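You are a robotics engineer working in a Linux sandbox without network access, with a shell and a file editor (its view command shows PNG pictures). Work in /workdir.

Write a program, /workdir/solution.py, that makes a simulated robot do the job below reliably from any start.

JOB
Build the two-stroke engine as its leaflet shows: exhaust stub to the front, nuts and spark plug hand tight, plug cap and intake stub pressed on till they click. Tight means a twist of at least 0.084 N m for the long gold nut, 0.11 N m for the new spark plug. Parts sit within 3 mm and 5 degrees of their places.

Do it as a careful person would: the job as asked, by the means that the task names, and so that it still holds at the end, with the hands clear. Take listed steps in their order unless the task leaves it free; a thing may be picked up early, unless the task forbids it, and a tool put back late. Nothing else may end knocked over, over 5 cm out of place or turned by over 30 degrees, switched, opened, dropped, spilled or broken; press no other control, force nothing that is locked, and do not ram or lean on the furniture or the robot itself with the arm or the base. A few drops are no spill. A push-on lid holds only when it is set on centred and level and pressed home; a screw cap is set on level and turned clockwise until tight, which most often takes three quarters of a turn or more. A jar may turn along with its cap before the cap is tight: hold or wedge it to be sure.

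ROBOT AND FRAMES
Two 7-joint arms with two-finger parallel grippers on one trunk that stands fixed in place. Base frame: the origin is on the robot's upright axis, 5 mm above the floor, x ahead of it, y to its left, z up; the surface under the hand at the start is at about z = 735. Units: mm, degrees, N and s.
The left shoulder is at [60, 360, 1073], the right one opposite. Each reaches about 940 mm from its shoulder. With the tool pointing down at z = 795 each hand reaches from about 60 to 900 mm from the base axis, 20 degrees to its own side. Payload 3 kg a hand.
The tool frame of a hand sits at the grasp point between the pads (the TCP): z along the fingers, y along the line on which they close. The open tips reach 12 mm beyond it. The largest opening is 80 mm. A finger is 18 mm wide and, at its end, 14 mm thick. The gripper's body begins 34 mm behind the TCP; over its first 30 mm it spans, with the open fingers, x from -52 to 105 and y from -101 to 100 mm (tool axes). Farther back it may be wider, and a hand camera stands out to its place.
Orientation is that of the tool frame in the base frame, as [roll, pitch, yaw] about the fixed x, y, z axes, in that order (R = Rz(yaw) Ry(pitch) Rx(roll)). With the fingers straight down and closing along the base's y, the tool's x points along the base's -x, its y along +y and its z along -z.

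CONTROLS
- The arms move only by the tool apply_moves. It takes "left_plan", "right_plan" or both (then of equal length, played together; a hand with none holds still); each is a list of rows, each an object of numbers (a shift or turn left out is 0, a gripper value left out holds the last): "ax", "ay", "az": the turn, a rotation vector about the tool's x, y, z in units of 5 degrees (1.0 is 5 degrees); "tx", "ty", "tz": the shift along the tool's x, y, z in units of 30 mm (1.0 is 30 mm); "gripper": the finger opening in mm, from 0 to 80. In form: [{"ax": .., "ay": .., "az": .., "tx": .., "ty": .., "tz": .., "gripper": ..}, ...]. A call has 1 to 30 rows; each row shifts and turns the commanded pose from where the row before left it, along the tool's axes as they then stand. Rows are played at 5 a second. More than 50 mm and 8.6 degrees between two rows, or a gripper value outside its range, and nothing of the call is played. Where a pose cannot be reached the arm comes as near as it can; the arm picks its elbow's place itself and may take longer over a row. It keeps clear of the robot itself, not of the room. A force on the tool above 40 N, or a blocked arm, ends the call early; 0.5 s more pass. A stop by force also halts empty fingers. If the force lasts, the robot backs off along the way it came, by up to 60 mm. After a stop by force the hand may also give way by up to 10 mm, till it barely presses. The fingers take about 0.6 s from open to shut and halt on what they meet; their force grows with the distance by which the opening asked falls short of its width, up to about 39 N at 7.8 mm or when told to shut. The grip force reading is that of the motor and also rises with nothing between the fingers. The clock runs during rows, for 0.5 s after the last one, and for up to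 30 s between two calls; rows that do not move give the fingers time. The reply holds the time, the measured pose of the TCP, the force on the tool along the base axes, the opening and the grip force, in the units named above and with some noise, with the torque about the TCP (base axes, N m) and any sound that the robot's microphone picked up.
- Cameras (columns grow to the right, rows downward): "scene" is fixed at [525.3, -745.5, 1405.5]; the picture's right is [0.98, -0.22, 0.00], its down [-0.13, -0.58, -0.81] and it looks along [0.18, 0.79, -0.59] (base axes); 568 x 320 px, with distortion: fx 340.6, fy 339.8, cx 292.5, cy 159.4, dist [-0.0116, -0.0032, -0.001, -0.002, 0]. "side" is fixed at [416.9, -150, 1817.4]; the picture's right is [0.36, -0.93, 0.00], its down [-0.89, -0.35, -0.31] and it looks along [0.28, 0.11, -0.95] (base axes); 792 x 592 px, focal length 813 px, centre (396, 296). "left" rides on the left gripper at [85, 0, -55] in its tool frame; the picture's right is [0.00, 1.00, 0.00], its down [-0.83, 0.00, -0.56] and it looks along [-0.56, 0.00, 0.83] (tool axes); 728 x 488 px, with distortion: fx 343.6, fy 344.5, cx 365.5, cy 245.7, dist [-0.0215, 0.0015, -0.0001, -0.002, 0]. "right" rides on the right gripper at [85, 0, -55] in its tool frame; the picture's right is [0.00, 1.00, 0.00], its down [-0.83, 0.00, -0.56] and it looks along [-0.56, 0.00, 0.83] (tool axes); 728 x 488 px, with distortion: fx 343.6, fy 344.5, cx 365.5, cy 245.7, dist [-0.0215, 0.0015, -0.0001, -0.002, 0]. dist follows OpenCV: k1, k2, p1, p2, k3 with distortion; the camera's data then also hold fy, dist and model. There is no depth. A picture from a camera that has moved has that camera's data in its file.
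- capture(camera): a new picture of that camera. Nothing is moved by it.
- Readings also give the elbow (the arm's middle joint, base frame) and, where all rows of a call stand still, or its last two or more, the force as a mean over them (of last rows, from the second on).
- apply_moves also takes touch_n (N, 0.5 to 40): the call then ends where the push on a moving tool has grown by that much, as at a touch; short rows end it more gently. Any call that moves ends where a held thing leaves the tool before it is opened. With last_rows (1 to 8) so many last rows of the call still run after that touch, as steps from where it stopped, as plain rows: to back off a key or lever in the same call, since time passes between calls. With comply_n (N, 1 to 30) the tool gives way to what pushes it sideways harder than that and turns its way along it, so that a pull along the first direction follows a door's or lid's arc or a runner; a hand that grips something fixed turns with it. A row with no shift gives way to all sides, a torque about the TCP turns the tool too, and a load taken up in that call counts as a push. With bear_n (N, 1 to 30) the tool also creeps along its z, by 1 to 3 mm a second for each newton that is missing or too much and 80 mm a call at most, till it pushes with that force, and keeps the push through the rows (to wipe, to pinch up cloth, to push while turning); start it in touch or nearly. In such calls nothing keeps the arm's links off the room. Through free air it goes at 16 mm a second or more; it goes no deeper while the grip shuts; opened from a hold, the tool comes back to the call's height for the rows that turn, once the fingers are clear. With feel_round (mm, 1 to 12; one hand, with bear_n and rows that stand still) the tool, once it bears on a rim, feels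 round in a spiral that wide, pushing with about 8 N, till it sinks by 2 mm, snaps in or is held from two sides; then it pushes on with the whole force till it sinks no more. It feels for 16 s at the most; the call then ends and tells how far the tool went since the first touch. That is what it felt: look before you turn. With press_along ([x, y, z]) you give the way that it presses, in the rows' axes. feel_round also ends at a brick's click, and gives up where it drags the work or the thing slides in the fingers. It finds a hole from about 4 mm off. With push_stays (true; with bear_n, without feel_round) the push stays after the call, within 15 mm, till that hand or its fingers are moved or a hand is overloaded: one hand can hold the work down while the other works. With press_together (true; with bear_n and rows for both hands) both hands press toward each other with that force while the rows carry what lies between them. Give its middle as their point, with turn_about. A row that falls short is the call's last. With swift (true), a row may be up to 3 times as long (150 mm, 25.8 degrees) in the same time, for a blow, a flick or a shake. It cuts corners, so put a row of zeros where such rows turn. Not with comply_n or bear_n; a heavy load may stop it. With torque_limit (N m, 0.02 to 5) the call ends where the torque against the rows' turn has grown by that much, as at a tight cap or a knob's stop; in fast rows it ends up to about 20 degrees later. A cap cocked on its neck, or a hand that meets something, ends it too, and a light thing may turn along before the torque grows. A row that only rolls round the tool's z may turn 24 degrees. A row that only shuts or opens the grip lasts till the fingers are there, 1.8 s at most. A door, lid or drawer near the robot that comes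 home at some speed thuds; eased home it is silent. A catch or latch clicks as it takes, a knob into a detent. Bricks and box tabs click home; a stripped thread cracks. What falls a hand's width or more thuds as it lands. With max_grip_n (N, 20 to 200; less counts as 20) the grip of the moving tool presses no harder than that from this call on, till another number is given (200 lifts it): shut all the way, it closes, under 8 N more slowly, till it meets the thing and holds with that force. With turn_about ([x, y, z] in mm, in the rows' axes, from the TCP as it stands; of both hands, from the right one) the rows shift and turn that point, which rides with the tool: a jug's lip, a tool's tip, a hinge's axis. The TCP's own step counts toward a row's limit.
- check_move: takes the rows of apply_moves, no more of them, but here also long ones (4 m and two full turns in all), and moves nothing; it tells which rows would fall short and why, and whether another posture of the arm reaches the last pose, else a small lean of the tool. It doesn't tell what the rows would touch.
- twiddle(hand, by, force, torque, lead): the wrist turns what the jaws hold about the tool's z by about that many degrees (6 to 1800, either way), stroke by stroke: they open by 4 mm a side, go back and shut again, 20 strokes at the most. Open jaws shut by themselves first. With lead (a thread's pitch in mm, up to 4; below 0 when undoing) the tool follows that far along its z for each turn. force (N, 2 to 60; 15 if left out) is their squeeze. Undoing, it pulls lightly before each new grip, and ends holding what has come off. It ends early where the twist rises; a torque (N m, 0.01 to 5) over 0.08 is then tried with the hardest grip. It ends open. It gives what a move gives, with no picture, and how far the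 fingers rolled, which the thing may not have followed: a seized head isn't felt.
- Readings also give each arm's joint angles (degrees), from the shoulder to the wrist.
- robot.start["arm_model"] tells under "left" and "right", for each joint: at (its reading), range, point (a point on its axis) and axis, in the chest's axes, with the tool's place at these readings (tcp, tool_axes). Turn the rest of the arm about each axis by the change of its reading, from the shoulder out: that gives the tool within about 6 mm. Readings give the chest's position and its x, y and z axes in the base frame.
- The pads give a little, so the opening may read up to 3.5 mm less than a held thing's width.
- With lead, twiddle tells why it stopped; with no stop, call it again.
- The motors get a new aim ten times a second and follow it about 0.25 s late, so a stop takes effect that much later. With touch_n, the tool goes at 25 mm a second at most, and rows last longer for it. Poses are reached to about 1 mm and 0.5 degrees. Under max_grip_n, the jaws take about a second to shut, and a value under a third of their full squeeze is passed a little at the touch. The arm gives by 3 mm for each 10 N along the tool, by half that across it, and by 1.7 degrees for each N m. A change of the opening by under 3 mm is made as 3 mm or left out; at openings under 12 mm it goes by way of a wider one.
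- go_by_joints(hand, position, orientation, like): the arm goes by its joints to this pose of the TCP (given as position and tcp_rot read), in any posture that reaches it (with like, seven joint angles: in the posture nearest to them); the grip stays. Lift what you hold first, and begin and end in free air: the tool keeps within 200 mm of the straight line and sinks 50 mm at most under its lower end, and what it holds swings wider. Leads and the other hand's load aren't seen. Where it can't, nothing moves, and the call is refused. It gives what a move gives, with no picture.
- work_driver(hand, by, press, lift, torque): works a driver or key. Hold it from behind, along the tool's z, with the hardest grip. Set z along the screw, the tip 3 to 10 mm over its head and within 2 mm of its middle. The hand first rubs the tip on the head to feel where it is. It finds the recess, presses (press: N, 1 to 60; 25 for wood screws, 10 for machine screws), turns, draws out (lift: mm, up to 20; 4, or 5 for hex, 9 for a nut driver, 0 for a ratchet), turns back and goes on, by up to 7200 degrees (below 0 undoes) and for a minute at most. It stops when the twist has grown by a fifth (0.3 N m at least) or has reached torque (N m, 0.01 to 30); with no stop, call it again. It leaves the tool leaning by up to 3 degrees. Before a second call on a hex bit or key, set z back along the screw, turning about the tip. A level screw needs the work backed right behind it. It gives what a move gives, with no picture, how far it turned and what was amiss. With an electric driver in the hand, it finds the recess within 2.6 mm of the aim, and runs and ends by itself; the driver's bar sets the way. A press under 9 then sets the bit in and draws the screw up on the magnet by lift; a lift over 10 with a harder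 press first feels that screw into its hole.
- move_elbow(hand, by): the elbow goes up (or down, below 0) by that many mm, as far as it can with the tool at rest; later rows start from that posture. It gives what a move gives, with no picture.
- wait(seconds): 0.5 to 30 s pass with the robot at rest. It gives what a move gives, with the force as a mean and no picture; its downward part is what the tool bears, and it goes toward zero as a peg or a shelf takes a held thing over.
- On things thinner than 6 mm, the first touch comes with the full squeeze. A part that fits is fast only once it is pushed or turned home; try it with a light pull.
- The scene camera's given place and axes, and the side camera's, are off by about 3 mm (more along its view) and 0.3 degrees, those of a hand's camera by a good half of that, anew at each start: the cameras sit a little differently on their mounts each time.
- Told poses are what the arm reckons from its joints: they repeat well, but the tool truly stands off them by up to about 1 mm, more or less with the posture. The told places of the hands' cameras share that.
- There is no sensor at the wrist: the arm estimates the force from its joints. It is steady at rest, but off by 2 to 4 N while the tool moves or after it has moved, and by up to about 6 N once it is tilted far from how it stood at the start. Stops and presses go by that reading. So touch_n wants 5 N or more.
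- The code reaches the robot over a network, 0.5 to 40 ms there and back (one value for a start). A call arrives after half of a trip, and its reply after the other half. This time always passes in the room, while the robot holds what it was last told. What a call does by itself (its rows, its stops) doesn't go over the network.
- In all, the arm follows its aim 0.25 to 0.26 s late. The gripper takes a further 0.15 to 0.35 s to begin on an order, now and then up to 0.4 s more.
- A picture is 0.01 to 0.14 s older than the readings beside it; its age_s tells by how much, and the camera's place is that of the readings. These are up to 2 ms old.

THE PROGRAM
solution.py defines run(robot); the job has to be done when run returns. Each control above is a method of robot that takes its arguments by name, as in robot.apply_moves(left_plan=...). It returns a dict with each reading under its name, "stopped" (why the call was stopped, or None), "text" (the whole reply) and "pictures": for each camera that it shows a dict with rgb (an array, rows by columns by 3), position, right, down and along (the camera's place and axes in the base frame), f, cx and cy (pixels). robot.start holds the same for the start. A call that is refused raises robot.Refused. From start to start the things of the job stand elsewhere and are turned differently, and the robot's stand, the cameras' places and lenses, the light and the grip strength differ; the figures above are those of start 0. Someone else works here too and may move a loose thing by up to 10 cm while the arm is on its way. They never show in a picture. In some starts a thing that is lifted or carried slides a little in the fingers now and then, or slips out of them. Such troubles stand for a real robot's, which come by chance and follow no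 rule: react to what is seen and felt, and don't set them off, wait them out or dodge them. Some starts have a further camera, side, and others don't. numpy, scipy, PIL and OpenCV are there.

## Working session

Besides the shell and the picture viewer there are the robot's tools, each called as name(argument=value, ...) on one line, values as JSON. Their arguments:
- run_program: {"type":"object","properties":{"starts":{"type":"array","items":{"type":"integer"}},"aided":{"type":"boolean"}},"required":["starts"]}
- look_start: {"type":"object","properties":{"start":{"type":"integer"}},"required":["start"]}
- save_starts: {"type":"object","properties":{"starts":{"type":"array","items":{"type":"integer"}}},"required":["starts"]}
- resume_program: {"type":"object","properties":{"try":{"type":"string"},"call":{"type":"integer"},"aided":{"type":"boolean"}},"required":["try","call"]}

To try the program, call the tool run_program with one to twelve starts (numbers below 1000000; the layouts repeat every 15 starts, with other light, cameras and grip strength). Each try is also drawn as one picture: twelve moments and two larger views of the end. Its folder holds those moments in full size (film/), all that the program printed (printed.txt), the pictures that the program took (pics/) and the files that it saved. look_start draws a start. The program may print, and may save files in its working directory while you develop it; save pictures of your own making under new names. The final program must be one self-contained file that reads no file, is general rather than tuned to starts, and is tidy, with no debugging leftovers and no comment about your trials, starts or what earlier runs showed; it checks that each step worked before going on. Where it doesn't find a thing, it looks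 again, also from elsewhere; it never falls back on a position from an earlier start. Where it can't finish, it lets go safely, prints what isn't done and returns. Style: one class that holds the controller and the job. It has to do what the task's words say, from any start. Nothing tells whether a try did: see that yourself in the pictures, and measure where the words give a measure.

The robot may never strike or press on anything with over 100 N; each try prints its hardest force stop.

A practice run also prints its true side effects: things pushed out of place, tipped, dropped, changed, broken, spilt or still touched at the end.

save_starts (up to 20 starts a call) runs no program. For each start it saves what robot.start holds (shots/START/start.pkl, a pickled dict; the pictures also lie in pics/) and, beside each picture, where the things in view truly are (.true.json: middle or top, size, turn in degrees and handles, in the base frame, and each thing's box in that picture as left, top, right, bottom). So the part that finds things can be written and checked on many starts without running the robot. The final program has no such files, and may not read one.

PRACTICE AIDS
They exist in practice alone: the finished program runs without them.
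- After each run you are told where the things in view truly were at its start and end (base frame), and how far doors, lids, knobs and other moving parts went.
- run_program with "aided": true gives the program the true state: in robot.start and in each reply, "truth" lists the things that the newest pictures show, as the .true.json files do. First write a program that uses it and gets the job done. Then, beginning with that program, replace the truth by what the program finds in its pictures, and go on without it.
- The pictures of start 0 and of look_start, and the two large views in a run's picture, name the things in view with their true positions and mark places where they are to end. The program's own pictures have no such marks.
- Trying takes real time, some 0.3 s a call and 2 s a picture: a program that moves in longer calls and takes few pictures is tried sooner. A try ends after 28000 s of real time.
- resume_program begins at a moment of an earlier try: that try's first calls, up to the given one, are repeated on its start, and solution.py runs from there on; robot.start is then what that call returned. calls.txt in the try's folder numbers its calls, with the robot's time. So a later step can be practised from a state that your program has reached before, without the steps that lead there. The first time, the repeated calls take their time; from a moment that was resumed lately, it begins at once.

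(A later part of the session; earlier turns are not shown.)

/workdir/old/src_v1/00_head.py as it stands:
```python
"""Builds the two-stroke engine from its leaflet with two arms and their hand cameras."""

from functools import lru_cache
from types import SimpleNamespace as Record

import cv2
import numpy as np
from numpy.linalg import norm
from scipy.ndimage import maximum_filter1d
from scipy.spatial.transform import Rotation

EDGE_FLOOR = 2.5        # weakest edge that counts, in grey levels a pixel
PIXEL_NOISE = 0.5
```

run_program(starts=[0,1,2,3,5,10,11,14], aided=true)

```text
start 0: the program ran to its end; ended at 200 s after 83 calls; force stops 0; side effects: te dowel is still touched; picture: runs/017_start0/film.png
truly, at the start (base frame, mm): green base gasket middle [594.0, 343.0, 752.0], turned -70.0 degrees; copper head gasket middle [698.0, 380.0, 752.0], turned -70.0 degrees; finned cylinder barrel middle [515.0, 138.0, 766.0], turned 10.0 degrees; small finned head middle [654.0, 212.0, 748.0], turned -102.0 degrees; hollow dowel middle [782.0, 155.0, 743.0], turned 56.0 degrees; hollow dowel middle [763.0, -50.0, 743.0], turned 81.0 degrees; thick black washer middle [719.0, -180.0, 760.0], turned -78.0 degrees; thick black washer middle [730.0, -229.0, 760.0], turned -78.0 degrees; thick black washer middle [740.0, -278.0, 760.0], turned -78.0 degrees; thick black washer middle [751.0, -327.0, 760.0], turned -78.0 degrees; reed valve middle [804.0, 37.0, 752.0], turned -60.0 degrees; long gold nut middle [668.0, -191.0, 758.0], turned -78.0 degrees; long gold nut middle [679.0, -240.0, 758.0], turned -78.0 degrees; long gold nut middle [689.0, -289.0, 758.0], turned -78.0 degrees; long gold nut middle [700.0, -338.0, 758.0], turned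 -78.0 degrees; new spark plug middle [799.0, -265.0, 774.0], turned -78.0 degrees
truly, at the end (base frame, mm): green base gasket middle [594.0, 343.0, 752.0], turned -70.0 degrees; copper head gasket middle [698.0, 380.0, 752.0], turned -70.0 degrees; finned cylinder barrel middle [515.0, 138.0, 766.0], turned 10.0 degrees; small finned head middle [654.0, 212.0, 748.0], turned -102.0 degrees; hollow dowel middle [401.0, 521.0, 1165.0], turned 83.0 degrees; hollow dowel middle [763.0, -50.0, 743.0], turned 81.0 degrees; thick black washer middle [719.0, -180.0, 760.0], turned -78.0 degrees; thick black washer middle [730.0, -229.0, 760.0], turned -78.0 degrees; thick black washer middle [740.0, -278.0, 760.0], turned -78.0 degrees; thick black washer middle [751.0, -327.0, 760.0], turned -78.0 degrees; reed valve middle [815.0, 44.0, 746.0], turned -52.0 degrees; long gold nut middle [668.0, -191.0, 758.0], turned -78.0 degrees; long gold nut middle [679.0, -240.0, 758.0], turned -78.0 degrees; long gold nut middle [689.0, -289.0, 758.0], turned -78.0 degrees; long gold nut middle [700.0, -338.0, 758.0], turned -78.0 degrees; new spark plug middle [799.0, -265.0, 774.0], turned -78.0 degrees
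The reed valve: the fingers did not close on it.
The reed valve: the hand could not get at it.
The reed valve: it was no longer at its place.
FAILED TypeError("Dev.load() missing 1 required positional argument: 'path'")
fitted 0

start 1: the program ran to its end; ended at 137 s after 54 calls; force stops 0; side effects: te dowel is still touched; picture: runs/017_start1/film.png
truly, at the start (base frame, mm): green base gasket middle [508.0, 292.0, 747.0], turned -76.0 degrees; copper head gasket middle [614.0, 319.0, 747.0], turned -76.0 degrees; finned cylinder barrel middle [802.0, -56.0, 761.0], turned -16.0 degrees; small finned head middle [747.0, 176.0, 743.0], turned -92.0 degrees; hollow dowel middle [944.0, -315.0, 738.0], turned 164.0 degrees; hollow dowel middle [836.0, -405.0, 738.0], turned -125.0 degrees; thick black washer middle [715.0, -199.0, 755.0], turned -76.0 degrees; thick black washer middle [727.0, -247.0, 755.0], turned -76.0 degrees; thick black washer middle [738.0, -296.0, 755.0], turned -76.0 degrees; thick black washer middle [750.0, -344.0, 755.0], turned -76.0 degrees; reed valve middle [480.0, -157.0, 747.0], turned -177.0 degrees; long gold nut middle [664.0, -211.0, 753.0], turned -76.0 degrees; long gold nut middle [676.0, -260.0, 753.0], turned -76.0 degrees; long gold nut middle [688.0, -308.0, 753.0], turned -76.0 degrees; long gold nut middle [700.0, -357.0, 753.0], turned -76.0 degrees; new spark plug middle [797.0, -282.0, 770.0], turned -76.0 degrees
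truly, at the end (base frame, mm): green base gasket middle [508.0, 292.0, 747.0], turned -76.0 degrees; copper head gasket middle [614.0, 319.0, 747.0], turned -76.0 degrees; finned cylinder barrel middle [802.0, -56.0, 761.0], turned -16.0 degrees; small finned head middle [747.0, 176.0, 743.0], turned -92.0 degrees; hollow dowel middle [944.0, -315.0, 738.0], turned 164.0 degrees; hollow dowel middle [399.0, -518.0, 1162.0], turned -168.0 degrees; thick black washer middle [715.0, -199.0, 755.0], turned -76.0 degrees; thick black washer middle [727.0, -247.0, 755.0], turned -76.0 degrees; thick black washer middle [738.0, -296.0, 755.0], turned -76.0 degrees; thick black washer middle [750.0, -344.0, 755.0], turned -76.0 degrees; reed valve middle [480.0, -157.0, 747.0], turned -177.0 degrees; long gold nut middle [664.0, -211.0, 753.0], turned -76.0 degrees; long gold nut middle [676.0, -260.0, 753.0], turned -76.0 degrees; long gold nut middle [688.0, -308.0, 753.0], turned -76.0 degrees; long gold nut middle [700.0, -357.0, 753.0], turned -76.0 degrees; new spark plug middle [797.0, -282.0, 770.0], turned -76.0 degrees
FAILED TypeError("Dev.load() missing 1 required positional argument: 'path'")
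fitted 0

start 2: the program ran to its end; ended at 132 s after 53 calls; force stops 0; side effects: te dowel is still touched; picture: runs/017_start2/film.png
truly, at the start (base frame, mm): green base gasket middle [550.0, 398.0, 758.0], turned -78.0 degrees; copper head gasket middle [658.0, 421.0, 758.0], turned -78.0 degrees; finned cylinder barrel middle [543.0, 139.0, 773.0], turned 119.0 degrees; small finned head middle [680.0, 280.0, 755.0], turned -52.0 degrees; hollow dowel middle [752.0, -340.0, 749.0], turned -17.0 degrees; hollow dowel middle [776.0, 82.0, 749.0], turned -141.0 degrees; thick black washer middle [708.0, -104.0, 766.0], turned -74.0 degrees; thick black washer middle [722.0, -152.0, 766.0], turned -74.0 degrees; thick black washer middle [736.0, -200.0, 766.0], turned -74.0 degrees; thick black washer middle [749.0, -248.0, 766.0], turned -74.0 degrees; reed valve middle [509.0, -18.0, 758.0], turned -26.0 degrees; long gold nut middle [658.0, -118.0, 765.0], turned -74.0 degrees; long gold nut middle [672.0, -166.0, 765.0], turned -74.0 degrees; long gold nut middle [686.0, -214.0, 765.0], turned -74.0 degrees; long gold nut middle [699.0, -262.0, 765.0], turned -74.0 degrees; new spark plug middle [793.0, -183.0, 781.0], turned -74.0 degrees
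truly, at the end (base frame, mm): green base gasket middle [550.0, 398.0, 758.0], turned -78.0 degrees; copper head gasket middle [658.0, 421.0, 758.0], turned -78.0 degrees; finned cylinder barrel middle [543.0, 139.0, 773.0], turned 119.0 degrees; small finned head middle [680.0, 280.0, 755.0], turned -52.0 degrees; hollow dowel middle [752.0, -340.0, 749.0], turned -17.0 degrees; hollow dowel middle [396.0, 518.0, 1172.0], turned 15.0 degrees; thick black washer middle [708.0, -104.0, 766.0], turned -74.0 degrees; thick black washer middle [722.0, -152.0, 766.0], turned -74.0 degrees; thick black washer middle [736.0, -200.0, 766.0], turned -74.0 degrees; thick black washer middle [749.0, -248.0, 766.0], turned -74.0 degrees; reed valve middle [509.0, -18.0, 758.0], turned -26.0 degrees; long gold nut middle [658.0, -118.0, 765.0], turned -74.0 degrees; long gold nut middle [672.0, -166.0, 765.0], turned -74.0 degrees; long gold nut middle [686.0, -214.0, 765.0], turned -74.0 degrees; long gold nut middle [699.0, -262.0, 765.0], turned -74.0 degrees; new spark plug middle [793.0, -183.0, 781.0], turned -74.0 degrees
FAILED TypeError("Dev.load() missing 1 required positional argument: 'path'")
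fitted 0

start 3: the program ran to its end; ended at 236 s after 82 calls; force stops 0; side effects: te reed is still touched; picture: runs/017_start3/film.png
truly, at the start (base frame, mm): green base gasket middle [813.0, 275.0, 764.0], turned -98.0 degrees; copper head gasket middle [922.0, 260.0, 764.0], turned -98.0 degrees; finned cylinder barrel middle [524.0, 114.0, 778.0], turned 118.0 degrees; small finned head middle [764.0, 159.0, 760.0], turned -80.0 degrees; hollow dowel middle [751.0, -31.0, 755.0], turned 75.0 degrees; hollow dowel middle [537.0, -33.0, 755.0], turned 10.0 degrees; thick black washer middle [535.0, -197.0, 772.0], turned -97.0 degrees; thick black washer middle [530.0, -246.0, 772.0], turned -97.0 degrees; thick black washer middle [524.0, -296.0, 772.0], turned -97.0 degrees; thick black washer middle [518.0, -346.0, 772.0], turned -97.0 degrees; reed valve middle [829.0, -116.0, 764.0], turned -110.0 degrees; long gold nut middle [484.0, -191.0, 770.0], turned -96.0 degrees; long gold nut middle [478.0, -240.0, 770.0], turned -97.0 degrees; long gold nut middle [472.0, -290.0, 770.0], turned -97.0 degrees; long gold nut middle [466.0, -340.0, 770.0], turned -97.0 degrees; new spark plug middle [583.0, -303.0, 787.0], turned -97.0 degrees
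truly, at the end (base frame, mm): green base gasket middle [813.0, 275.0, 764.0], turned -98.0 degrees; copper head gasket middle [922.0, 260.0, 764.0], turned -98.0 degrees; finned cylinder barrel middle [524.0, 114.0, 778.0], turned 118.0 degrees; small finned head middle [764.0, 159.0, 760.0], turned -80.0 degrees; hollow dowel middle [751.0, -31.0, 755.0], turned 75.0 degrees; hollow dowel middle [537.0, -33.0, 755.0], turned 10.0 degrees; thick black washer middle [535.0, -197.0, 772.0], turned -97.0 degrees; thick black washer middle [530.0, -246.0, 772.0], turned -97.0 degrees; thick black washer middle [524.0, -296.0, 772.0], turned -97.0 degrees; thick black washer middle [518.0, -346.0, 772.0], turned -97.0 degrees; reed valve middle [407.0, -520.0, 1172.0], turned 78.0 degrees; long gold nut middle [484.0, -191.0, 770.0], turned -96.0 degrees; long gold nut middle [478.0, -240.0, 770.0], turned -97.0 degrees; long gold nut middle [472.0, -290.0, 770.0], turned -97.0 degrees; long gold nut middle [466.0, -340.0, 770.0], turned -97.0 degrees; new spark plug middle [583.0, -303.0, 787.0], turned -97.0 degrees
The reed valve: the hand could not get at it.
The reed valve: the fingers did not close on it.
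FAILED TypeError("Dev.load() missing 1 required positional argument: 'path'")
fitted 0

start 5: the program ran to its end; ended at 142 s after 56 calls; force stops 0; side effects: te dowel is still touched; picture: runs/017_start5/film.png
truly, at the start (base frame, mm): green base gasket middle [630.0, 527.0, 764.0], turned -91.0 degrees; copper head gasket middle [740.0, 526.0, 764.0], turned -91.0 degrees; finned cylinder barrel middle [730.0, 396.0, 778.0], turned 89.0 degrees; small finned head middle [499.0, 226.0, 760.0], turned 70.0 degrees; hollow dowel middle [819.0, 152.0, 755.0], turned -17.0 degrees; hollow dowel middle [796.0, 194.0, 755.0], turned -142.0 degrees; thick black washer middle [637.0, -36.0, 772.0], turned -87.0 degrees; thick black washer middle [640.0, -86.0, 772.0], turned -87.0 degrees; thick black washer middle [643.0, -136.0, 772.0], turned -87.0 degrees; thick black washer middle [646.0, -186.0, 772.0], turned -87.0 degrees; reed valve middle [526.0, 97.0, 764.0], turned 128.0 degrees; long gold nut middle [585.0, -39.0, 770.0], turned -87.0 degrees; long gold nut middle [588.0, -89.0, 770.0], turned -87.0 degrees; long gold nut middle [591.0, -139.0, 770.0], turned -87.0 degrees; long gold nut middle [594.0, -189.0, 770.0], turned -87.0 degrees; new spark plug middle [703.0, -133.0, 786.0], turned -87.0 degrees
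truly, at the end (base frame, mm): green base gasket middle [630.0, 527.0, 764.0], turned -91.0 degrees; copper head gasket middle [740.0, 526.0, 764.0], turned -91.0 degrees; finned cylinder barrel middle [730.0, 396.0, 778.0], turned 89.0 degrees; small finned head middle [499.0, 226.0, 760.0], turned 70.0 degrees; hollow dowel middle [403.0, 522.0, 1176.0], turned -4.0 degrees; hollow dowel middle [796.0, 194.0, 755.0], turned -142.0 degrees; thick black washer middle [637.0, -36.0, 772.0], turned -87.0 degrees; thick black washer middle [640.0, -86.0, 772.0], turned -87.0 degrees; thick black washer middle [643.0, -136.0, 772.0], turned -87.0 degrees; thick black washer middle [646.0, -186.0, 772.0], turned -87.0 degrees; reed valve middle [526.0, 97.0, 764.0], turned 128.0 degrees; long gold nut middle [585.0, -39.0, 770.0], turned -87.0 degrees; long gold nut middle [588.0, -89.0, 770.0], turned -87.0 degrees; long gold nut middle [591.0, -139.0, 770.0], turned -87.0 degrees; long gold nut middle [594.0, -189.0, 770.0], turned -87.0 degrees; new spark plug middle [703.0, -133.0, 786.0], turned -87.0 degrees
FAILED TypeError("Dev.load() missing 1 required positional argument: 'path'")
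fitted 0

start 10: the program ran to its end; ended at 168 s after 74 calls; force stops 1, the hardest at 46 N; side effects: te dowel is still touched; picture: runs/017_start10/film.png
truly, at the start (base frame, mm): green base gasket middle [580.0, 348.0, 763.0], turned -82.0 degrees; copper head gasket middle [689.0, 363.0, 763.0], turned -82.0 degrees; finned cylinder barrel middle [553.0, 180.0, 777.0], turned -44.0 degrees; small finned head middle [715.0, 216.0, 759.0], turned 122.0 degrees; hollow dowel middle [788.0, 66.0, 754.0], turned 26.0 degrees; hollow dowel middle [851.0, 38.0, 754.0], turned -85.0 degrees; thick black washer middle [770.0, -179.0, 771.0], turned -83.0 degrees; thick black washer middle [776.0, -229.0, 771.0], turned -83.0 degrees; thick black washer middle [782.0, -278.0, 771.0], turned -83.0 degrees; thick black washer middle [789.0, -328.0, 771.0], turned -83.0 degrees; reed valve middle [868.0, -22.0, 763.0], turned -165.0 degrees; long gold nut middle [718.0, -186.0, 769.0], turned -83.0 degrees; long gold nut middle [725.0, -235.0, 769.0], turned -83.0 degrees; long gold nut middle [731.0, -285.0, 769.0], turned -83.0 degrees; long gold nut middle [737.0, -334.0, 769.0], turned -83.0 degrees; new spark plug middle [842.0, -271.0, 785.0], turned -83.0 degrees
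truly, at the end (base frame, mm): green base gasket middle [580.0, 348.0, 763.0], turned -82.0 degrees; copper head gasket middle [689.0, 363.0, 763.0], turned -82.0 degrees; finned cylinder barrel middle [553.0, 180.0, 777.0], turned -44.0 degrees; small finned head middle [715.0, 216.0, 759.0], turned 122.0 degrees; hollow dowel middle [401.0, 520.0, 1177.0], turned -49.0 degrees; hollow dowel middle [851.0, 38.0, 754.0], turned -85.0 degrees; thick black washer middle [770.0, -179.0, 771.0], turned -83.0 degrees; thick black washer middle [776.0, -229.0, 771.0], turned -83.0 degrees; thick black washer middle [782.0, -278.0, 771.0], turned -83.0 degrees; thick black washer middle [789.0, -328.0, 771.0], turned -83.0 degrees; reed valve middle [869.0, -25.0, 757.0], turned -145.0 degrees; long gold nut middle [718.0, -186.0, 769.0], turned -83.0 degrees; long gold nut middle [725.0, -235.0, 769.0], turned -83.0 degrees; long gold nut middle [731.0, -285.0, 769.0], turned -83.0 degrees; long gold nut middle [737.0, -334.0, 769.0], turned -83.0 degrees; new spark plug middle [842.0, -271.0, 785.0], turned -83.0 degrees
The reed valve: the hand could not get at it.
The reed valve: the fingers did not close on it.
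The reed valve: no hand can get at it.
FAILED TypeError("Dev.load() missing 1 required positional argument: 'path'")
fitted 0

start 11: the program ran to its end; ended at 160 s after 52 calls; force stops 0; side effects: none; picture: runs/017_start11/film.png
truly, at the start (base frame, mm): green base gasket middle [737.0, 140.0, 762.0], turned -102.0 degrees; copper head gasket middle [845.0, 117.0, 762.0], turned -102.0 degrees; finned cylinder barrel middle [509.0, -202.0, 777.0], turned -42.0 degrees; small finned head middle [796.0, -7.0, 759.0], turned 93.0 degrees; hollow dowel middle [827.0, -193.0, 753.0], turned -73.0 degrees; hollow dowel middle [712.0, -135.0, 761.0], turned 88.0 degrees; thick black washer middle [558.0, -369.0, 770.0], turned -100.0 degrees; thick black washer middle [550.0, -419.0, 770.0], turned -100.0 degrees; thick black washer middle [541.0, -468.0, 770.0], turned -100.0 degrees; thick black washer middle [532.0, -517.0, 770.0], turned -100.0 degrees; reed valve middle [772.0, -463.0, 762.0], turned -90.0 degrees; long gold nut middle [507.0, -360.0, 769.0], turned -100.0 degrees; long gold nut middle [499.0, -410.0, 769.0], turned -100.0 degrees; long gold nut middle [490.0, -459.0, 769.0], turned -100.0 degrees; long gold nut middle [481.0, -508.0, 769.0], turned -100.0 degrees; new spark plug middle [600.0, -478.0, 785.0], turned -100.0 degrees
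truly, at the end (base frame, mm): green base gasket middle [737.0, 140.0, 762.0], turned -102.0 degrees; copper head gasket middle [845.0, 117.0, 762.0], turned -102.0 degrees; finned cylinder barrel middle [509.0, -202.0, 777.0], turned -42.0 degrees; small finned head middle [796.0, -7.0, 759.0], turned 93.0 degrees; hollow dowel middle [827.0, -193.0, 753.0], turned -73.0 degrees; hollow dowel middle [712.0, -135.0, 761.0], turned 88.0 degrees; thick black washer middle [558.0, -369.0, 770.0], turned -100.0 degrees; thick black washer middle [550.0, -419.0, 770.0], turned -100.0 degrees; thick black washer middle [541.0, -468.0, 770.0], turned -100.0 degrees; thick black washer middle [532.0, -517.0, 770.0], turned -100.0 degrees; reed valve middle [772.0, -463.0, 762.0], turned -90.0 degrees; long gold nut middle [507.0, -360.0, 769.0], turned -100.0 degrees; long gold nut middle [499.0, -410.0, 769.0], turned -100.0 degrees; long gold nut middle [490.0, -459.0, 769.0], turned -100.0 degrees; long gold nut middle [481.0, -508.0, 769.0], turned -100.0 degrees; new spark plug middle [600.0, -478.0, 785.0], turned -100.0 degrees
The dowel: it was no longer at its place.
The dowel: no hand can get at it.
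The dowel: no hand can get at it.
The dowel: no hand can get at it.
The dowel: no hand can get at it.
The dowel: no hand can get at it.
The dowel: no hand can get at it.
FAILED Setback('no hand can get at it')
fitted 0

start 14: the program ran to its end; ended at 142 s after 56 calls; force stops 0; side effects: te dowel is still touched; picture: runs/017_start14/film.png
truly, at the start (base frame, mm): green base gasket middle [579.0, 506.0, 759.0], turned -81.0 degrees; copper head gasket middle [688.0, 524.0, 759.0], turned -81.0 degrees; finned cylinder barrel middle [397.0, 303.0, 773.0], turned 134.0 degrees; small finned head middle [669.0, 387.0, 755.0], turned -167.0 degrees; hollow dowel middle [533.0, -100.0, 750.0], turned -158.0 degrees; hollow dowel middle [568.0, 37.0, 747.0], turned 113.0 degrees; thick black washer middle [657.0, -30.0, 767.0], turned -90.0 degrees; thick black washer middle [657.0, -80.0, 767.0], turned -90.0 degrees; thick black washer middle [657.0, -130.0, 767.0], turned -90.0 degrees; thick black washer middle [657.0, -180.0, 767.0], turned -90.0 degrees; reed valve middle [501.0, 121.0, 759.0], turned 81.0 degrees; long gold nut middle [605.0, -30.0, 765.0], turned -90.0 degrees; long gold nut middle [605.0, -80.0, 765.0], turned -90.0 degrees; long gold nut middle [605.0, -130.0, 765.0], turned -90.0 degrees; long gold nut middle [605.0, -180.0, 765.0], turned -90.0 degrees; new spark plug middle [717.0, -130.0, 781.0], turned -90.0 degrees
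truly, at the end (base frame, mm): green base gasket middle [579.0, 506.0, 759.0], turned -81.0 degrees; copper head gasket middle [688.0, 524.0, 759.0], turned -81.0 degrees; finned cylinder barrel middle [397.0, 303.0, 773.0], turned 134.0 degrees; small finned head middle [669.0, 387.0, 755.0], turned -167.0 degrees; hollow dowel middle [401.0, 521.0, 1173.0], turned -84.0 degrees; hollow dowel middle [568.0, 37.0, 747.0], turned 113.0 degrees; thick black washer middle [657.0, -30.0, 767.0], turned -90.0 degrees; thick black washer middle [657.0, -80.0, 767.0], turned -90.0 degrees; thick black washer middle [657.0, -130.0, 767.0], turned -90.0 degrees; thick black washer middle [657.0, -180.0, 767.0], turned -90.0 degrees; reed valve middle [501.0, 121.0, 759.0], turned 81.0 degrees; long gold nut middle [605.0, -30.0, 765.0], turned -90.0 degrees; long gold nut middle [605.0, -80.0, 765.0], turned -90.0 degrees; long gold nut middle [605.0, -130.0, 765.0], turned -90.0 degrees; long gold nut middle [605.0, -180.0, 765.0], turned -90.0 degrees; new spark plug middle [717.0, -130.0, 781.0], turned -90.0 degrees
FAILED TypeError("Dev.load() missing 1 required positional argument: 'path'")
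fitted 0
```

```bash
cd /workdir; ls; wc -l src/*.py dev/*.py; cat dev/mk.sh; cat dev/opt.py; cat dev/devmix.py dev/j1.py
```

```text
__pycache__
dev
old
pics
runs
shots
solution.py
src
start0
view
    25 src/00_head.py
   248 src/10_geometry.py
    90 src/20_parts.py
   256 src/30_vision.py
   107 src/40_kinds.py
   199 src/50_arms.py
   169 src/55_survey.py
   146 src/60_plan.py
   181 src/70_handle.py
   126 src/80_job.py
    24 dev/cam.py
    12 dev/crop.py
    26 dev/devmix.py
     4 dev/ed.py
    12 dev/holds.py
    57 dev/j1.py
    73 dev/lib.py
    21 dev/m1.py
    58 dev/m2.py
    29 dev/m3.py
    17 dev/mont.py
     1 dev/opt.py
     6 dev/pm.py
    29 dev/r.py
    14 dev/s1.py
    11 dev/summ.py
    63 dev/x1.py
    81 dev/x2.py
    48 dev/xbase.py
     9 dev/z.py
  2142 total
#!/bin/bash
# mk.sh [dev files]: builds solution.py
cd /workdir; cat src/*.py "$@" > solution.py; python3 -m py_compile solution.py && wc -l solution.py
RESUME=None;UPTO=None;ONLY=["dowel 1","dowel 2","reed","stub"]

import pickle, time, json, os, traceback
np.set_printoptions(precision=2, suppress=True, linewidth=200)
_LOG = open('log.txt', 'w', buffering=1)
def log(*a): print(*a, file=_LOG)
def fs(f): return f'{f[:3,3]} r{rotvec(f)}'
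def show(t): return f'{t.frame[:3,3]} yaw {yaw_of(t.frame):.2f} tilt {tilt_of(t.frame):.2f} score {t.score:.2f} n {t.seen}'
class Dev(EngineBuilder):
    ncall = 0; truth = (); verbose = True
    def call(self, control, **a):
        r = super().call(control, **a); self.ncall += 1
        if r.get('truth'): self.truth = r['truth']
        if control == 'capture': self.pic = r['text'].strip(); return r
        h = a.get('hand') or ('left' if 'left_plan' in a else 'right')
        ex = [t[:330] for t in r['text'].split('\n') if not t.startswith(('left_', 'right_', 'clock', 'chest', 'right joints', 'left joints', 'stops so far'))]
        opt = {k: v for k, v in a.items() if not k.endswith('_plan') and k != 'hand'}
        if ex or (self.verbose and opt and list(opt)!=['touch_n']):
            log(f'  #{self.ncall} {control} {h} {opt} p{r.get(h+"_position")} F{r.get(h+"_force")} gap {r.get(h+"_finger_gap")}/{r.get(h+"_finger_force")}', ' | '.join(ex).replace("the force on the tool changed by as much as was asked; the commanded pose now lies on the row's line, as far along as the tool got", 'TOUCH'))
        return r
    def tr(self, word):
        return [(t['centre'], t['yaw'], t['tilt']) for t in self.truth if word in t['name']]
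    def save(self, tag):
        log(f'CHECKPOINT {tag} call {self.ncall} clock {self.reading["clock"]}')
        pickle.dump({k: v for k, v in self.__dict__.items() if k not in ('robot', 'reading')}, open(f'ck{self.ncall}.pkl', 'wb'))
    def load(self, path):
        self.__dict__.update(pickle.load(open(path, 'rb')))

def wrapm(name, after):
    old = getattr(EngineBuilder, name)
    def new(s, *a, **k):
        t0 = time.process_time(); r = old(s, *a, **k); s.dt = time.process_time() - t0
        after(s, r, *a, **k); return r
    setattr(Dev, name, new)
def rel(s, f): return fs(inverse(s.things['crankcase'].frame) @ f)
def ttilt(f): return f'{np.degrees(np.arccos(min(1,-f[2,2]))):.0f}'
def real_wrist(s, h):
    m = s.armm[h]; T = np.eye(4)
    for j in range(5):
        p = np.array(m['point'][j]); T = T @ twist(p) @ twist(turn=np.array(m['axis'][j]) * (s.reading[h + '_joint angles'][j] - m['at'][j])) @ twist(-p)
    fa = s.posture(h, s.tool(h))[0]
    return f"wrist err {carry(T, m['point'][5]) + [0, 0, 1073.1] - fa[:3, 3]} hinge err {np.degrees(np.arccos(min(1, abs(T[:3, :3] @ m['axis'][5] @ fa[:3, 2])))):.0f}"
def dway(s, r, n):
    f = r.like @ r.tool; fa, t = s.posture(r.hand, f)
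    return f'{r.hand} c{r.cost:.0f} det{r.detour} tilt {ttilt(f)} grip {ttilt(r.grip.frame)} yaw {yaw_of(f):.0f} turn {t:.0f} span {norm(fa[:3,3]-s.shoulder[r.hand]):.0f} open {r.grip.opening:.0f}' + ' CRAMPED' * bool(r.cramped)
wrapm('next_way', lambda s, r, n, *a, **k: log('PLAN', n, r and dway(s, r, n), f'{s.dt:.0f}s'))
wrapm('approach', lambda s, r, n, w: log(' at', show(s.things[n]), real_wrist(s, w.hand) if w.cost > 8 else ''))
wrapm('check_hold', lambda s, r: log(f' hold #{s.ncall}', fs(DOWN @ s.load().frame), f'{s.load().score:.2f}/{s.load().seen}', 'firm' if s.load().slack[0] < .05 else 'LOOSE', s.gap(s.hand)))
wrapm('line_up', lambda s, r, *a: log(' line_up', r and (rel(s, r.frame), f'drop {r.drop:.1f}')))
wrapm('lower', lambda s, r, f, hs: log(f' lower {r:.1f}', fs(inverse(f) @ s.tool(s.hand) @ s.load().frame)))
wrapm('on_guide', lambda s, r, n, v, *a, **k: log(f' guide #{s.ncall} h {r.height:.1f}', rel(s, r.frame), *([colour_of(v[0], r, kind_of(n).face), s.colours.get(n)] if kind_of(n).face else []), f'{r.score:.2f}/{r.seen}'))
wrapm('spot', lambda s, r, n, *a, **k: (not r or s.ncall > 60) and log(f' spot #{s.ncall}', n, r and show(s.things[n])))
wrapm('survey', lambda s, r: s.save('survey'))
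_print = print
def print(*a, **k):
    _print(*a, **k)
    if 'file' not in k: log('PRINT', *a)
def _install(s, n):
    s.save(n); log(time.ctime())
    return EngineBuilder.install(s, n)
Dev.install = _install
def _lose(s, n, *a):
    log(f' LOSE #{s.ncall}', n, a[0], s.tr(kind_of(n).label.split()[-1])); EngineBuilder.lose(s, n, *a)
Dev.lose = _lose
def _search(s, n):
    s.nsearch = getattr(s, 'nsearch', 0)
    if s.nsearch >= 2: raise RuntimeError('search failed twice')
    s.save('search')
    try: EngineBuilder.search(s, n)
    except Setback: s.nsearch += 1; raise
    finally: log(' TRUE', s.tr(kind_of(n).label.split()[-1]))
Dev.search = _search
def run(robot):
    s = Dev(robot)
    try:
        if RESUME:
            s.load(RESUME)
            for n in list(SEATS)[len(s.fitted):UPTO]: s.install(n)
        else:
            s.armm = robot.start['arm_model']; s.read_start(); s.survey(); s.clear_the_engine()
            for n in ONLY or list(SEATS)[:UPTO]: s.install(n)
    except Exception as e: log(traceback.format_exc()); print('FAILED', repr(e))
    for h in HANDS: s.park(h)
    print('fitted', len(s.fitted))
```

```bash
cd /workdir; cat src/00_head.py src/10_geometry.py src/20_parts.py
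```

```text
"""Builds the two-stroke engine from its leaflet with two arms and their hand cameras."""

import re
from contextlib import suppress
from functools import lru_cache
from itertools import product
from types import SimpleNamespace as Record

import cv2
import numpy as np
from numpy.linalg import norm
from scipy.ndimage import maximum_filter1d
from scipy.spatial import KDTree
from scipy.spatial.transform import Rotation

EDGE_FLOOR = 2.5        # weakest edge that counts, in grey levels a pixel
PIXEL_NOISE = 0.5
FOUND = 0.55            # the share of its edges that has to show for a thing to count as found
PRESENT = 0.45          # the share that will do where the thing is known to have been
LIKELY = 0.35           # the share that makes a place worth a closer look
SNUG, HAND_TIGHT = 0.14, 0.2    # twists in N m; the job asks for 0.084 on the nuts and 0.11 on the plug
CLICKS = {"click", "snap"}
HANDS = ("left", "right")
SIDE = {"left": 1.0, "right": -1.0}

# ---------------------------------------------------------------- geometry

UP = np.array([0.0, 0.0, 1.0])
AXIS = (0.0, 0.0)


def pose(x=0.0, y=0.0, z=0.0, yaw=0.0):
    """A 4x4 frame at a place, turned about the vertical by yaw degrees."""
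    c, s = np.cos(np.radians(yaw)), np.sin(np.radians(yaw))
    return np.array([[c, -s, 0, x], [s, c, 0, y], [0, 0, 1, z], [0, 0, 0, 1.0]])


def twist(shift=(0, 0, 0), turn=(0, 0, 0)):
    """A 4x4 frame from a shift and a rotation vector in degrees."""
    frame = np.eye(4)
    frame[:3, :3] = cv2.Rodrigues(np.radians(np.asarray(turn, float)))[0]
    frame[:3, 3] = shift
    return frame


def inverse(frame):
    back = np.eye(4)
    back[:3, :3] = frame[:3, :3].T
    back[:3, 3] = -frame[:3, :3].T @ frame[:3, 3]
    return back


def carry(frame, points):
    return np.asarray(points, float) @ frame[:3, :3].T + frame[:3, 3]


def shifted(frames, shifts):
    change = np.zeros(np.shape(shifts)[:-1] + (4, 4))
    change[..., :3, 3] = shifts
    return frames + change


def raised(frames, heights):
    return shifted(frames, np.multiply.outer(heights, UP))


def turns(period):
    """The frames that turn about the vertical in steps of period degrees."""
    return np.array([pose(yaw=yaw) for yaw in range(0, 360, period)])


def rotvec(frame):
    return Rotation.from_matrix(frame[:3, :3]).as_rotvec(degrees=True)


def yaw_of(frame):
    return np.degrees(np.arctan2(frame[1, 0], frame[0, 0]))


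def tilt_of(frame):
    return np.degrees(np.arccos(np.clip(frame[2, 2], -1, 1)))


def wrap(angle, period=360.0):
    return (angle + period / 2) % period - period / 2


def unit(vectors):
    return vectors / np.maximum(norm(vectors, axis=-1, keepdims=True), 1e-9)


def between(start, end, share):
    """The frame that lies a share of the way from start to end."""
    frame = start @ twist(turn=rotvec(inverse(start) @ end) * share)
    frame[:3, 3] = start[:3, 3] + (end[:3, 3] - start[:3, 3]) * share
    return frame


# ------------------------------------------------------------------ shapes
# A shape is a set of upright convex prisms (a core polygon grown by a radius)
# and of the edges that a camera can see on them.


def rect(half_x, half_y, x=0.0, y=0.0):
    return [(x + half_x, y - half_y), (x + half_x, y + half_y),
            (x - half_x, y + half_y), (x - half_x, y - half_y)]


def hexagon(flats):
    angles = np.radians(30 + 60 * np.arange(6))
    return flats / np.sqrt(3) * np.c_[np.cos(angles), np.sin(angles)]


def prism(core, radius, low, high, edges="ts", solid=True):
    """edges names what shows: t(op outline), b(ottom outline), s(ides)."""
    return Record(core=np.array(core, float).reshape(-1, 2), radius=radius,
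                  low=low, high=high, edges=edges, solid=solid)


def hole(core, radius, height):
    return prism(core, radius, height, height, "t", solid=False)


def spread(length, step, least=1):
    count = max(least, int(length / step + 0.613))
    return (np.arange(count) + 0.5) / count


def corner_arcs(core):
    """For each corner of a core, the range of directions that it faces."""
    if len(core) == 1:
        return [(0.0, 2 * np.pi)]
    sides = np.roll(core, -1, 0) - core
    facing = np.arctan2(-sides[:, 0], sides[:, 1])
    return [(facing[i - 1], (facing[i] - facing[i - 1]) % (2 * np.pi)) for i in range(len(core))]


def outline(part, step):
    """Points round a prism, with their outward normals."""
    points, angles = [], []
    for i, (first, sweep) in enumerate(corner_arcs(part.core)):
        corner, following = part.core[i], part.core[(i + 1) % len(part.core)]
        if part.radius > 0:
            shares = spread(part.radius * sweep, step, int(sweep * 2.6))
            points.append(np.tile(corner, (len(shares), 1)))
            angles.append(first + sweep * shares)
        if len(part.core) > 1:
            shares = spread(norm(following - corner), step)
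            points.append(corner + shares[:, None] * (following - corner))
            angles.append(np.full(len(shares), first + sweep))
    angles = np.concatenate(angles)
    normals = np.c_[np.cos(angles), np.sin(angles)]
    return np.vstack(points) + part.radius * normals, normals


def faces(part):
    """The planes (normal, offset) that bound a prism, its round sides cut into facets."""
    angles = np.concatenate([first + sweep * np.linspace(0, 1, 2 + int(sweep * 2 * (part.radius > 0)))[1:]
                             for first, sweep in corner_arcs(part.core)])
    normals = np.c_[np.cos(angles), np.sin(angles)]
    offsets = (normals @ part.core.T).max(1) + 0.97 * part.radius
    return np.vstack([np.c_[normals, np.zeros(len(normals)), offsets],
                      [0, 0, 1, part.high], [0, 0, -1, -part.low]])


def skin(parts, spacing):
    """Points all over the faces of prisms."""
    points = []
    for part in parts:
        rim = np.vstack([outline(part, spacing)[0]] + [part.core] * (part.radius == 0))
        middle = part.core.mean(0)
        layers = [(1.0, z) for z in np.linspace(part.low, part.high, 2 + int((part.high - part.low) / spacing))]
        layers += [(share, z) for share in spread(norm(rim - middle, axis=1).min(), spacing)
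                   for z in (part.low, part.high)]
        points += [np.c_[middle + share * (rim - middle), np.full(len(rim), z)] for share, z in layers]
    return np.vstack(points)


def shape(parts, step):
    """Gathers the level edges of prisms, their bounding planes and points on their skin."""
    solids = [faces(part) for part in parts if part.solid]
    points, tangents = [np.zeros((0, 3))], [np.zeros((0, 3))]
    for part in parts:
        rim, normals = outline(part, step)
        for height in [part.high] * ("t" in part.edges) + [part.low] * ("b" in part.edges):
            edge, shown = np.c_[rim, np.full(len(rim), height)], np.ones(len(rim), bool)
            for planes in solids * part.solid:
                outside = edge @ planes[:, :3].T - planes[:, 3]
                shown &= (outside[:, :-2].max(1) > -0.05) | (outside[:, -2:].max(1) > 0.01)
            points.append(edge[shown])
            tangents.append(np.c_[-normals[:, 1], normals[:, 0], np.zeros(len(rim))][shown])
    skins = [skin([part], 10) for part in parts if part.solid]
    whole = np.vstack(skins)
    middle = (whole.min(0) + whole.max(0)) / 2
    return Record(parts=parts, step=step, points=np.vstack(points), tangents=np.vstack(tangents), solids=solids,
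                  skins=skins, skin=whole, middle=middle, radius=norm(whole - middle, axis=1).max())


def with_rings(model, frame, *radii):
    """A shape with further edges: circles round the z axis of a frame."""
    for radius in radii:
        rim, normals = outline(hole(AXIS, radius, 0), model.step / 2)
        model.points = np.vstack([model.points, rim @ frame[:3, :2].T + frame[:3, 3]])
        model.tangents = np.vstack([model.tangents, (normals[:, ::-1] * [-1, 1]) @ frame[:3, :2].T])
    return model


def edges_from(model, eye):
    """A shape's edge points and tangents, with the upright outlines seen from an eye."""
    points, tangents = [model.points], [model.tangents]
    for part in model.parts:
        if "s" not in part.edges:
            continue
        heights = part.low + (part.high - part.low) * spread(part.high - part.low, model.step)
        for corner, (first, sweep) in zip(part.core, corner_arcs(part.core)):
            feet = [corner]
            if part.radius > 0:
                to_eye = eye[:2] - corner
                aside = np.arccos(min(1.0, part.radius / max(norm(to_eye), 1e-6)))
                angles = np.arctan2(to_eye[1], to_eye[0]) + np.array([aside, -aside])
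                feet = [corner + part.radius * np.array([np.cos(a), np.sin(a)])
                        for a in angles if aside > 0 and (a - first) % (2 * np.pi) <= sweep]
            for foot in feet:
                points.append(np.c_[np.tile(foot, (len(heights), 1)), heights])
                tangents.append(np.tile(UP, (len(heights), 1)))
    return np.vstack(points), np.vstack(tangents)


def hidden_by(solids, points, eye, grow=-0.12):
    """Which points have one of the solids between them and the eye."""
    hidden = np.zeros(len(points), bool)
    for planes in solids:
        room = planes[:, 3] + grow - points @ planes[:, :3].T
        rate = (eye - points) @ planes[:, :3].T
        rate[np.abs(rate) < 1e-9] = 1e-9
        enter = np.where(rate < 0, room / rate, 0).max(1)
        leave = np.where(rate > 0, room / rate, 1).min(1)
        hidden |= np.maximum(enter, 0) < np.minimum(leave, 1)
    return hidden


# ----------------------------------------------------------------- terrain
# Maps of how high things stand, a cell to the millimetre, with everything grown sideways by a margin.

MAP_CORNER, MAP_SIZE = np.array([150.0, -950.0]), (1050, 1900)
TIGHT, CLOSE, NEAR, WIDE = 1, 2, 6, 13
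ROOM_VALUES = {0: 30, CLOSE: 5, 4: 4, NEAR: 3, 9: 2}     # what each further margin is worth in a cramped place


def terrain_of(things, bench):
    blocks = [carry(thing.frame, points) for thing in things for points in thing.model.skins]
    heights = np.full(MAP_SIZE, bench, np.float32)
    for block in sorted(blocks, key=lambda points: points[:, 2].max()):
        cells = np.round(block[:, :2] - MAP_CORNER).astype(np.int32)
        cv2.fillConvexPoly(heights, cv2.convexHull(cells[:, ::-1].copy()), float(block[:, 2].max()))
    terrain = {0: heights}
    for margin in range(1, WIDE + 1):
        heights = cv2.dilate(heights, cv2.getStructuringElement((cv2.MORPH_RECT, cv2.MORPH_CROSS)[margin % 2], (3, 3)))
        terrain[margin] = heights
    return terrain


def height_at(heights, points):
    rows, columns = (np.clip(points[..., i] - MAP_CORNER[i] + 0.5, 0, MAP_SIZE[i] - 1).astype(int) for i in (0, 1))
    return heights[rows, columns]


def depth_in(heights, frames, points):
    """For each frame, how far its points would have to rise to be over a map; below 0 where they are."""
    placed = np.swapaxes(frames[..., :3, :3] @ points.T + frames[..., :3, 3:], -1, -2)
    return (height_at(heights, placed) - placed[..., 2]).max(-1)


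# ------------------------------------------------------------------- parts
# Sizes in mm. Each part's origin is the middle of its foot. The crankcase's origin is on the bench
# under the piston, with x toward the intake and y to the back; fitted parts share those axes.

DECK, INTAKE, STUD_TOP = 92.0, 70.0, 197.0
STUDS = [(-28.0, 28.0), (28.0, -28.0), (28.0, 28.0), (-28.0, -28.0)]
PLAIN_STUDS, DOWEL_STUDS = STUDS[:2], STUDS[2:]
POCKET = (82.0, 0.0)
PEGS = (-75, -25, 25, 75)

CRANKCASE = shape(
    [prism(rect(109.7, 61, 25.05), 0, 0, 7.8, "t"),
     prism(rect(31.35, 31.45), 9.6, DECK - 6, DECK, "t"),
     prism(rect(41, 39), 0, 8, DECK - 6, ""),
     prism(rect(18, 47), 0, 31, 68, ""),
     prism(rect(8, 60), 0, 42, 58, ""),
     prism(rect(36.05, 26.1, 74.05), 0, 26, INTAKE, "t"),
     prism(rect(5, 30, 86), 0, 8, 26, ""),
     prism(AXIS, 19.7, DECK + 12, DECK + 47, "s"),
     hole(AXIS, 19.55, DECK),
     hole(rect(13.8, 11.8, *POCKET), 0, INTAKE)]
    + [hole(stud, 6.1, DECK) for stud in DOWEL_STUDS]
    + [prism(stud, 3.15, DECK, STUD_TOP - 18, "s") for stud in STUDS]
    + [prism(stud, 3.45, STUD_TOP - 18, STUD_TOP - 1.5, "s") for stud in STUDS]
    + [prism((x, y), 5.5, 7.8, 12, "") for x in (-74, 124) for y in (-51, 51)], 3)

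BOARD = shape([prism(rect(104.8, 119.8), 0, 0, 14, "t"),
               prism(rect(26, 22, -68, 85.2), 0, 14, 29.7, "t"), hole(rect(14.3, 12, -68, 85.2), 0, 29.7)]
              + [prism((x, y), 3, 14, top, "") for x in PEGS for y, top in ((-92, 19), (-40, 28))], 4)
RACK = shape([prism(rect(50, 100), 0, 0, 5.6, "t")] + [prism(rect(2.5, 100, x), 0, 6, 15.6, "") for x in (-25, 25)]
             + [hole((0, y), 20.85, 17.6) for y in (-55, 55)], 4)
LEAFLET = shape([hole(rect(210, 155, 0, 155), 0, 0)]
                + [prism(rect(210, 5, 0, y), 0, -3, 0, "") for y in range(5, 310, 10)], 6)
TOWER = shape([prism(rect(45, 45), 0, DECK, STUD_TOP + 8), prism(AXIS, 11, DECK, 254)], 20)    # the built engine
BEHIND_CRANKCASE = shape([prism(rect(330, 90, 0, 340), 0, 0, 280, "")], 20)     # kept clear till the leaflet is found


def gasket_shape(dowel_hole):
    return shape([prism(AXIS, 32, 0, 2, "t"), hole(AXIS, 20.85, 2)]
                 + [prism(stud, 10.5, 0, 2, "t") for stud in STUDS]
                 + [hole(stud, 4.3, 2) for stud in PLAIN_STUDS]
                 + [hole(stud, dowel_hole, 2) for stud in DOWEL_STUDS], 2)


BASE_GASKET, HEAD_GASKET = gasket_shape(6.1), gasket_shape(4.3)
DOWEL = shape([prism(AXIS, 5.35, 0.2, 14.8, "tbs"), hole(AXIS, 3.95, 14.9), hole(AXIS, 3.95, 0.1)], 1)
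BARREL = shape([prism(rect(28, 28), 16.5, 0, 61.2, "t"), prism(AXIS, 27.8, 61.2, 62, "t"), hole(AXIS, 20.4, 62),
                prism(rect(15, 8, 0, -53), 0, 11, 41, "")]
               + [prism(stud, 9.3, 61.2, 62, "t") for stud in STUDS]
               + [prism(0.75 * np.array(stud), 7, 61.2, 62, "") for stud in STUDS]
               + [hole(stud, 4.27, 62) for stud in PLAIN_STUDS]
               + [hole(stud, 6.07, 62) for stud in DOWEL_STUDS], 2)
BARREL = with_rings(BARREL, twist((0, -61.5, 26), (90, 0, 0)), 16.6, 9)
HEAD = shape([prism(rect(31.4, 30.4), 12.5, 0, 9.5, "t"), prism(AXIS, 13.5, 9, 25.7, "t"), hole(AXIS, 7.45, 25.5)]
             + [prism(stud, 8.8, 9, 26.1, "t") for stud in STUDS] + [hole(stud, 4.27, 26.1) for stud in STUDS]
             + [prism(rect(1.45, 37.9, x), 0, 9, 25.6, "t") for x in (-15.5, 15.5)]
             + [prism(rect(1.45, 28, x), 0, 9, 25.6, "t") for x in (-42.45, 42.45)]
             + [prism(rect(1.2, 14, 0, y), 0, 9, 24.6, "t") for y in (-27, 27)], 2)
WASHER = shape([prism(AXIS, 8.4, 0.55, 2.45, "tb"), hole(AXIS, 4.2, 2.45), hole(AXIS, 4.2, 0.55)], 1)
NUT = shape([prism(hexagon(13), 0, 0, 18, "tbs"), hole(AXIS, 3.83, 18), hole(AXIS, 3.83, 0)], 1)
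PLUG = shape([prism(AXIS, 6.8, 0, 8, "s"), prism(AXIS, 11.9, 8, 10, "b"), prism(AXIS, 10, 10, 14.7, ""),
              prism(hexagon(20.8), 0, 14.7, 26.5, "ts"), prism(AXIS, 5.6, 26.5, 55, "s"),
              prism(AXIS, 2.95, 55, 65, "s")], 1)
CAP = shape([prism(AXIS, 10.3, 0, 42.5, "bs"), prism(AXIS, 8.6, 42.5, 45.5, "t")], 1.5)
REED = shape([prism(rect(14.8, 11.8), 6.2, 24.7, 33, "tb"), hole(AXIS, 9, 33),
              prism(rect(13, 9), 0, 12, 24.7, ""), prism(rect(13, 5), 0, 0, 12, "")], 1.5)
STUB = shape([prism(AXIS, 8.4, 0, 6, ""), prism(AXIS, 16.85, 6, 9, "tb"),
              prism(AXIS, 13.1, 9, 37, "ts"), hole(AXIS, 9.2, 37)], 1.5)

DOWN = np.diag([-1.0, 1.0, -1.0, 1.0])
PAD, TIP, PAD_HALF = 5.0, 12.2, 8.8     # from the TCP to the pads' best spot and to their ends; half their width
PAD_SPOT = twist((0, 0, PAD))
PALM = skin([prism(rect(21, 103), 0, -100, -34), prism(rect(17, 16, -35), 0, -80, -42),
             prism(rect(17, 14, 90), 0, -82, -45), prism(rect(27, 7, 47), 0, -100, -60)], 9)
WRISTS = {hand: skin([prism(AXIS, 45, -290, -100), prism([AXIS, (0, -75 * side)], 26, -150, -100)], 15)
          for hand, side in SIDE.items()}
FOREARM = skin([prism([(0, 0), (-330, 0)], 53, -50, 105), prism([(0, 0), (-150, 0)], 42, 105, 130)], 15)


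@lru_cache(maxsize=None)
def fingers_at(gap):
    """The fingers in the tool's frame at an opening."""
    parts = [prism(rect(wide, (far - near) / 2, 0, side * (gap + near + far) / 2), 0, low, high)
             for wide, near, far, low, high in ((PAD_HALF, 0, 13.5, -5.2, TIP), (10, 8, 20, -16, -5.2),
                                                (10.5, 11, 27, -34, -16)) for side in (1, -1)]
    fingers = shape(parts, 20)
    fingers.skin = np.vstack([skin(parts[:2], 4), skin(parts[2:], 7)])
    return fingers
```

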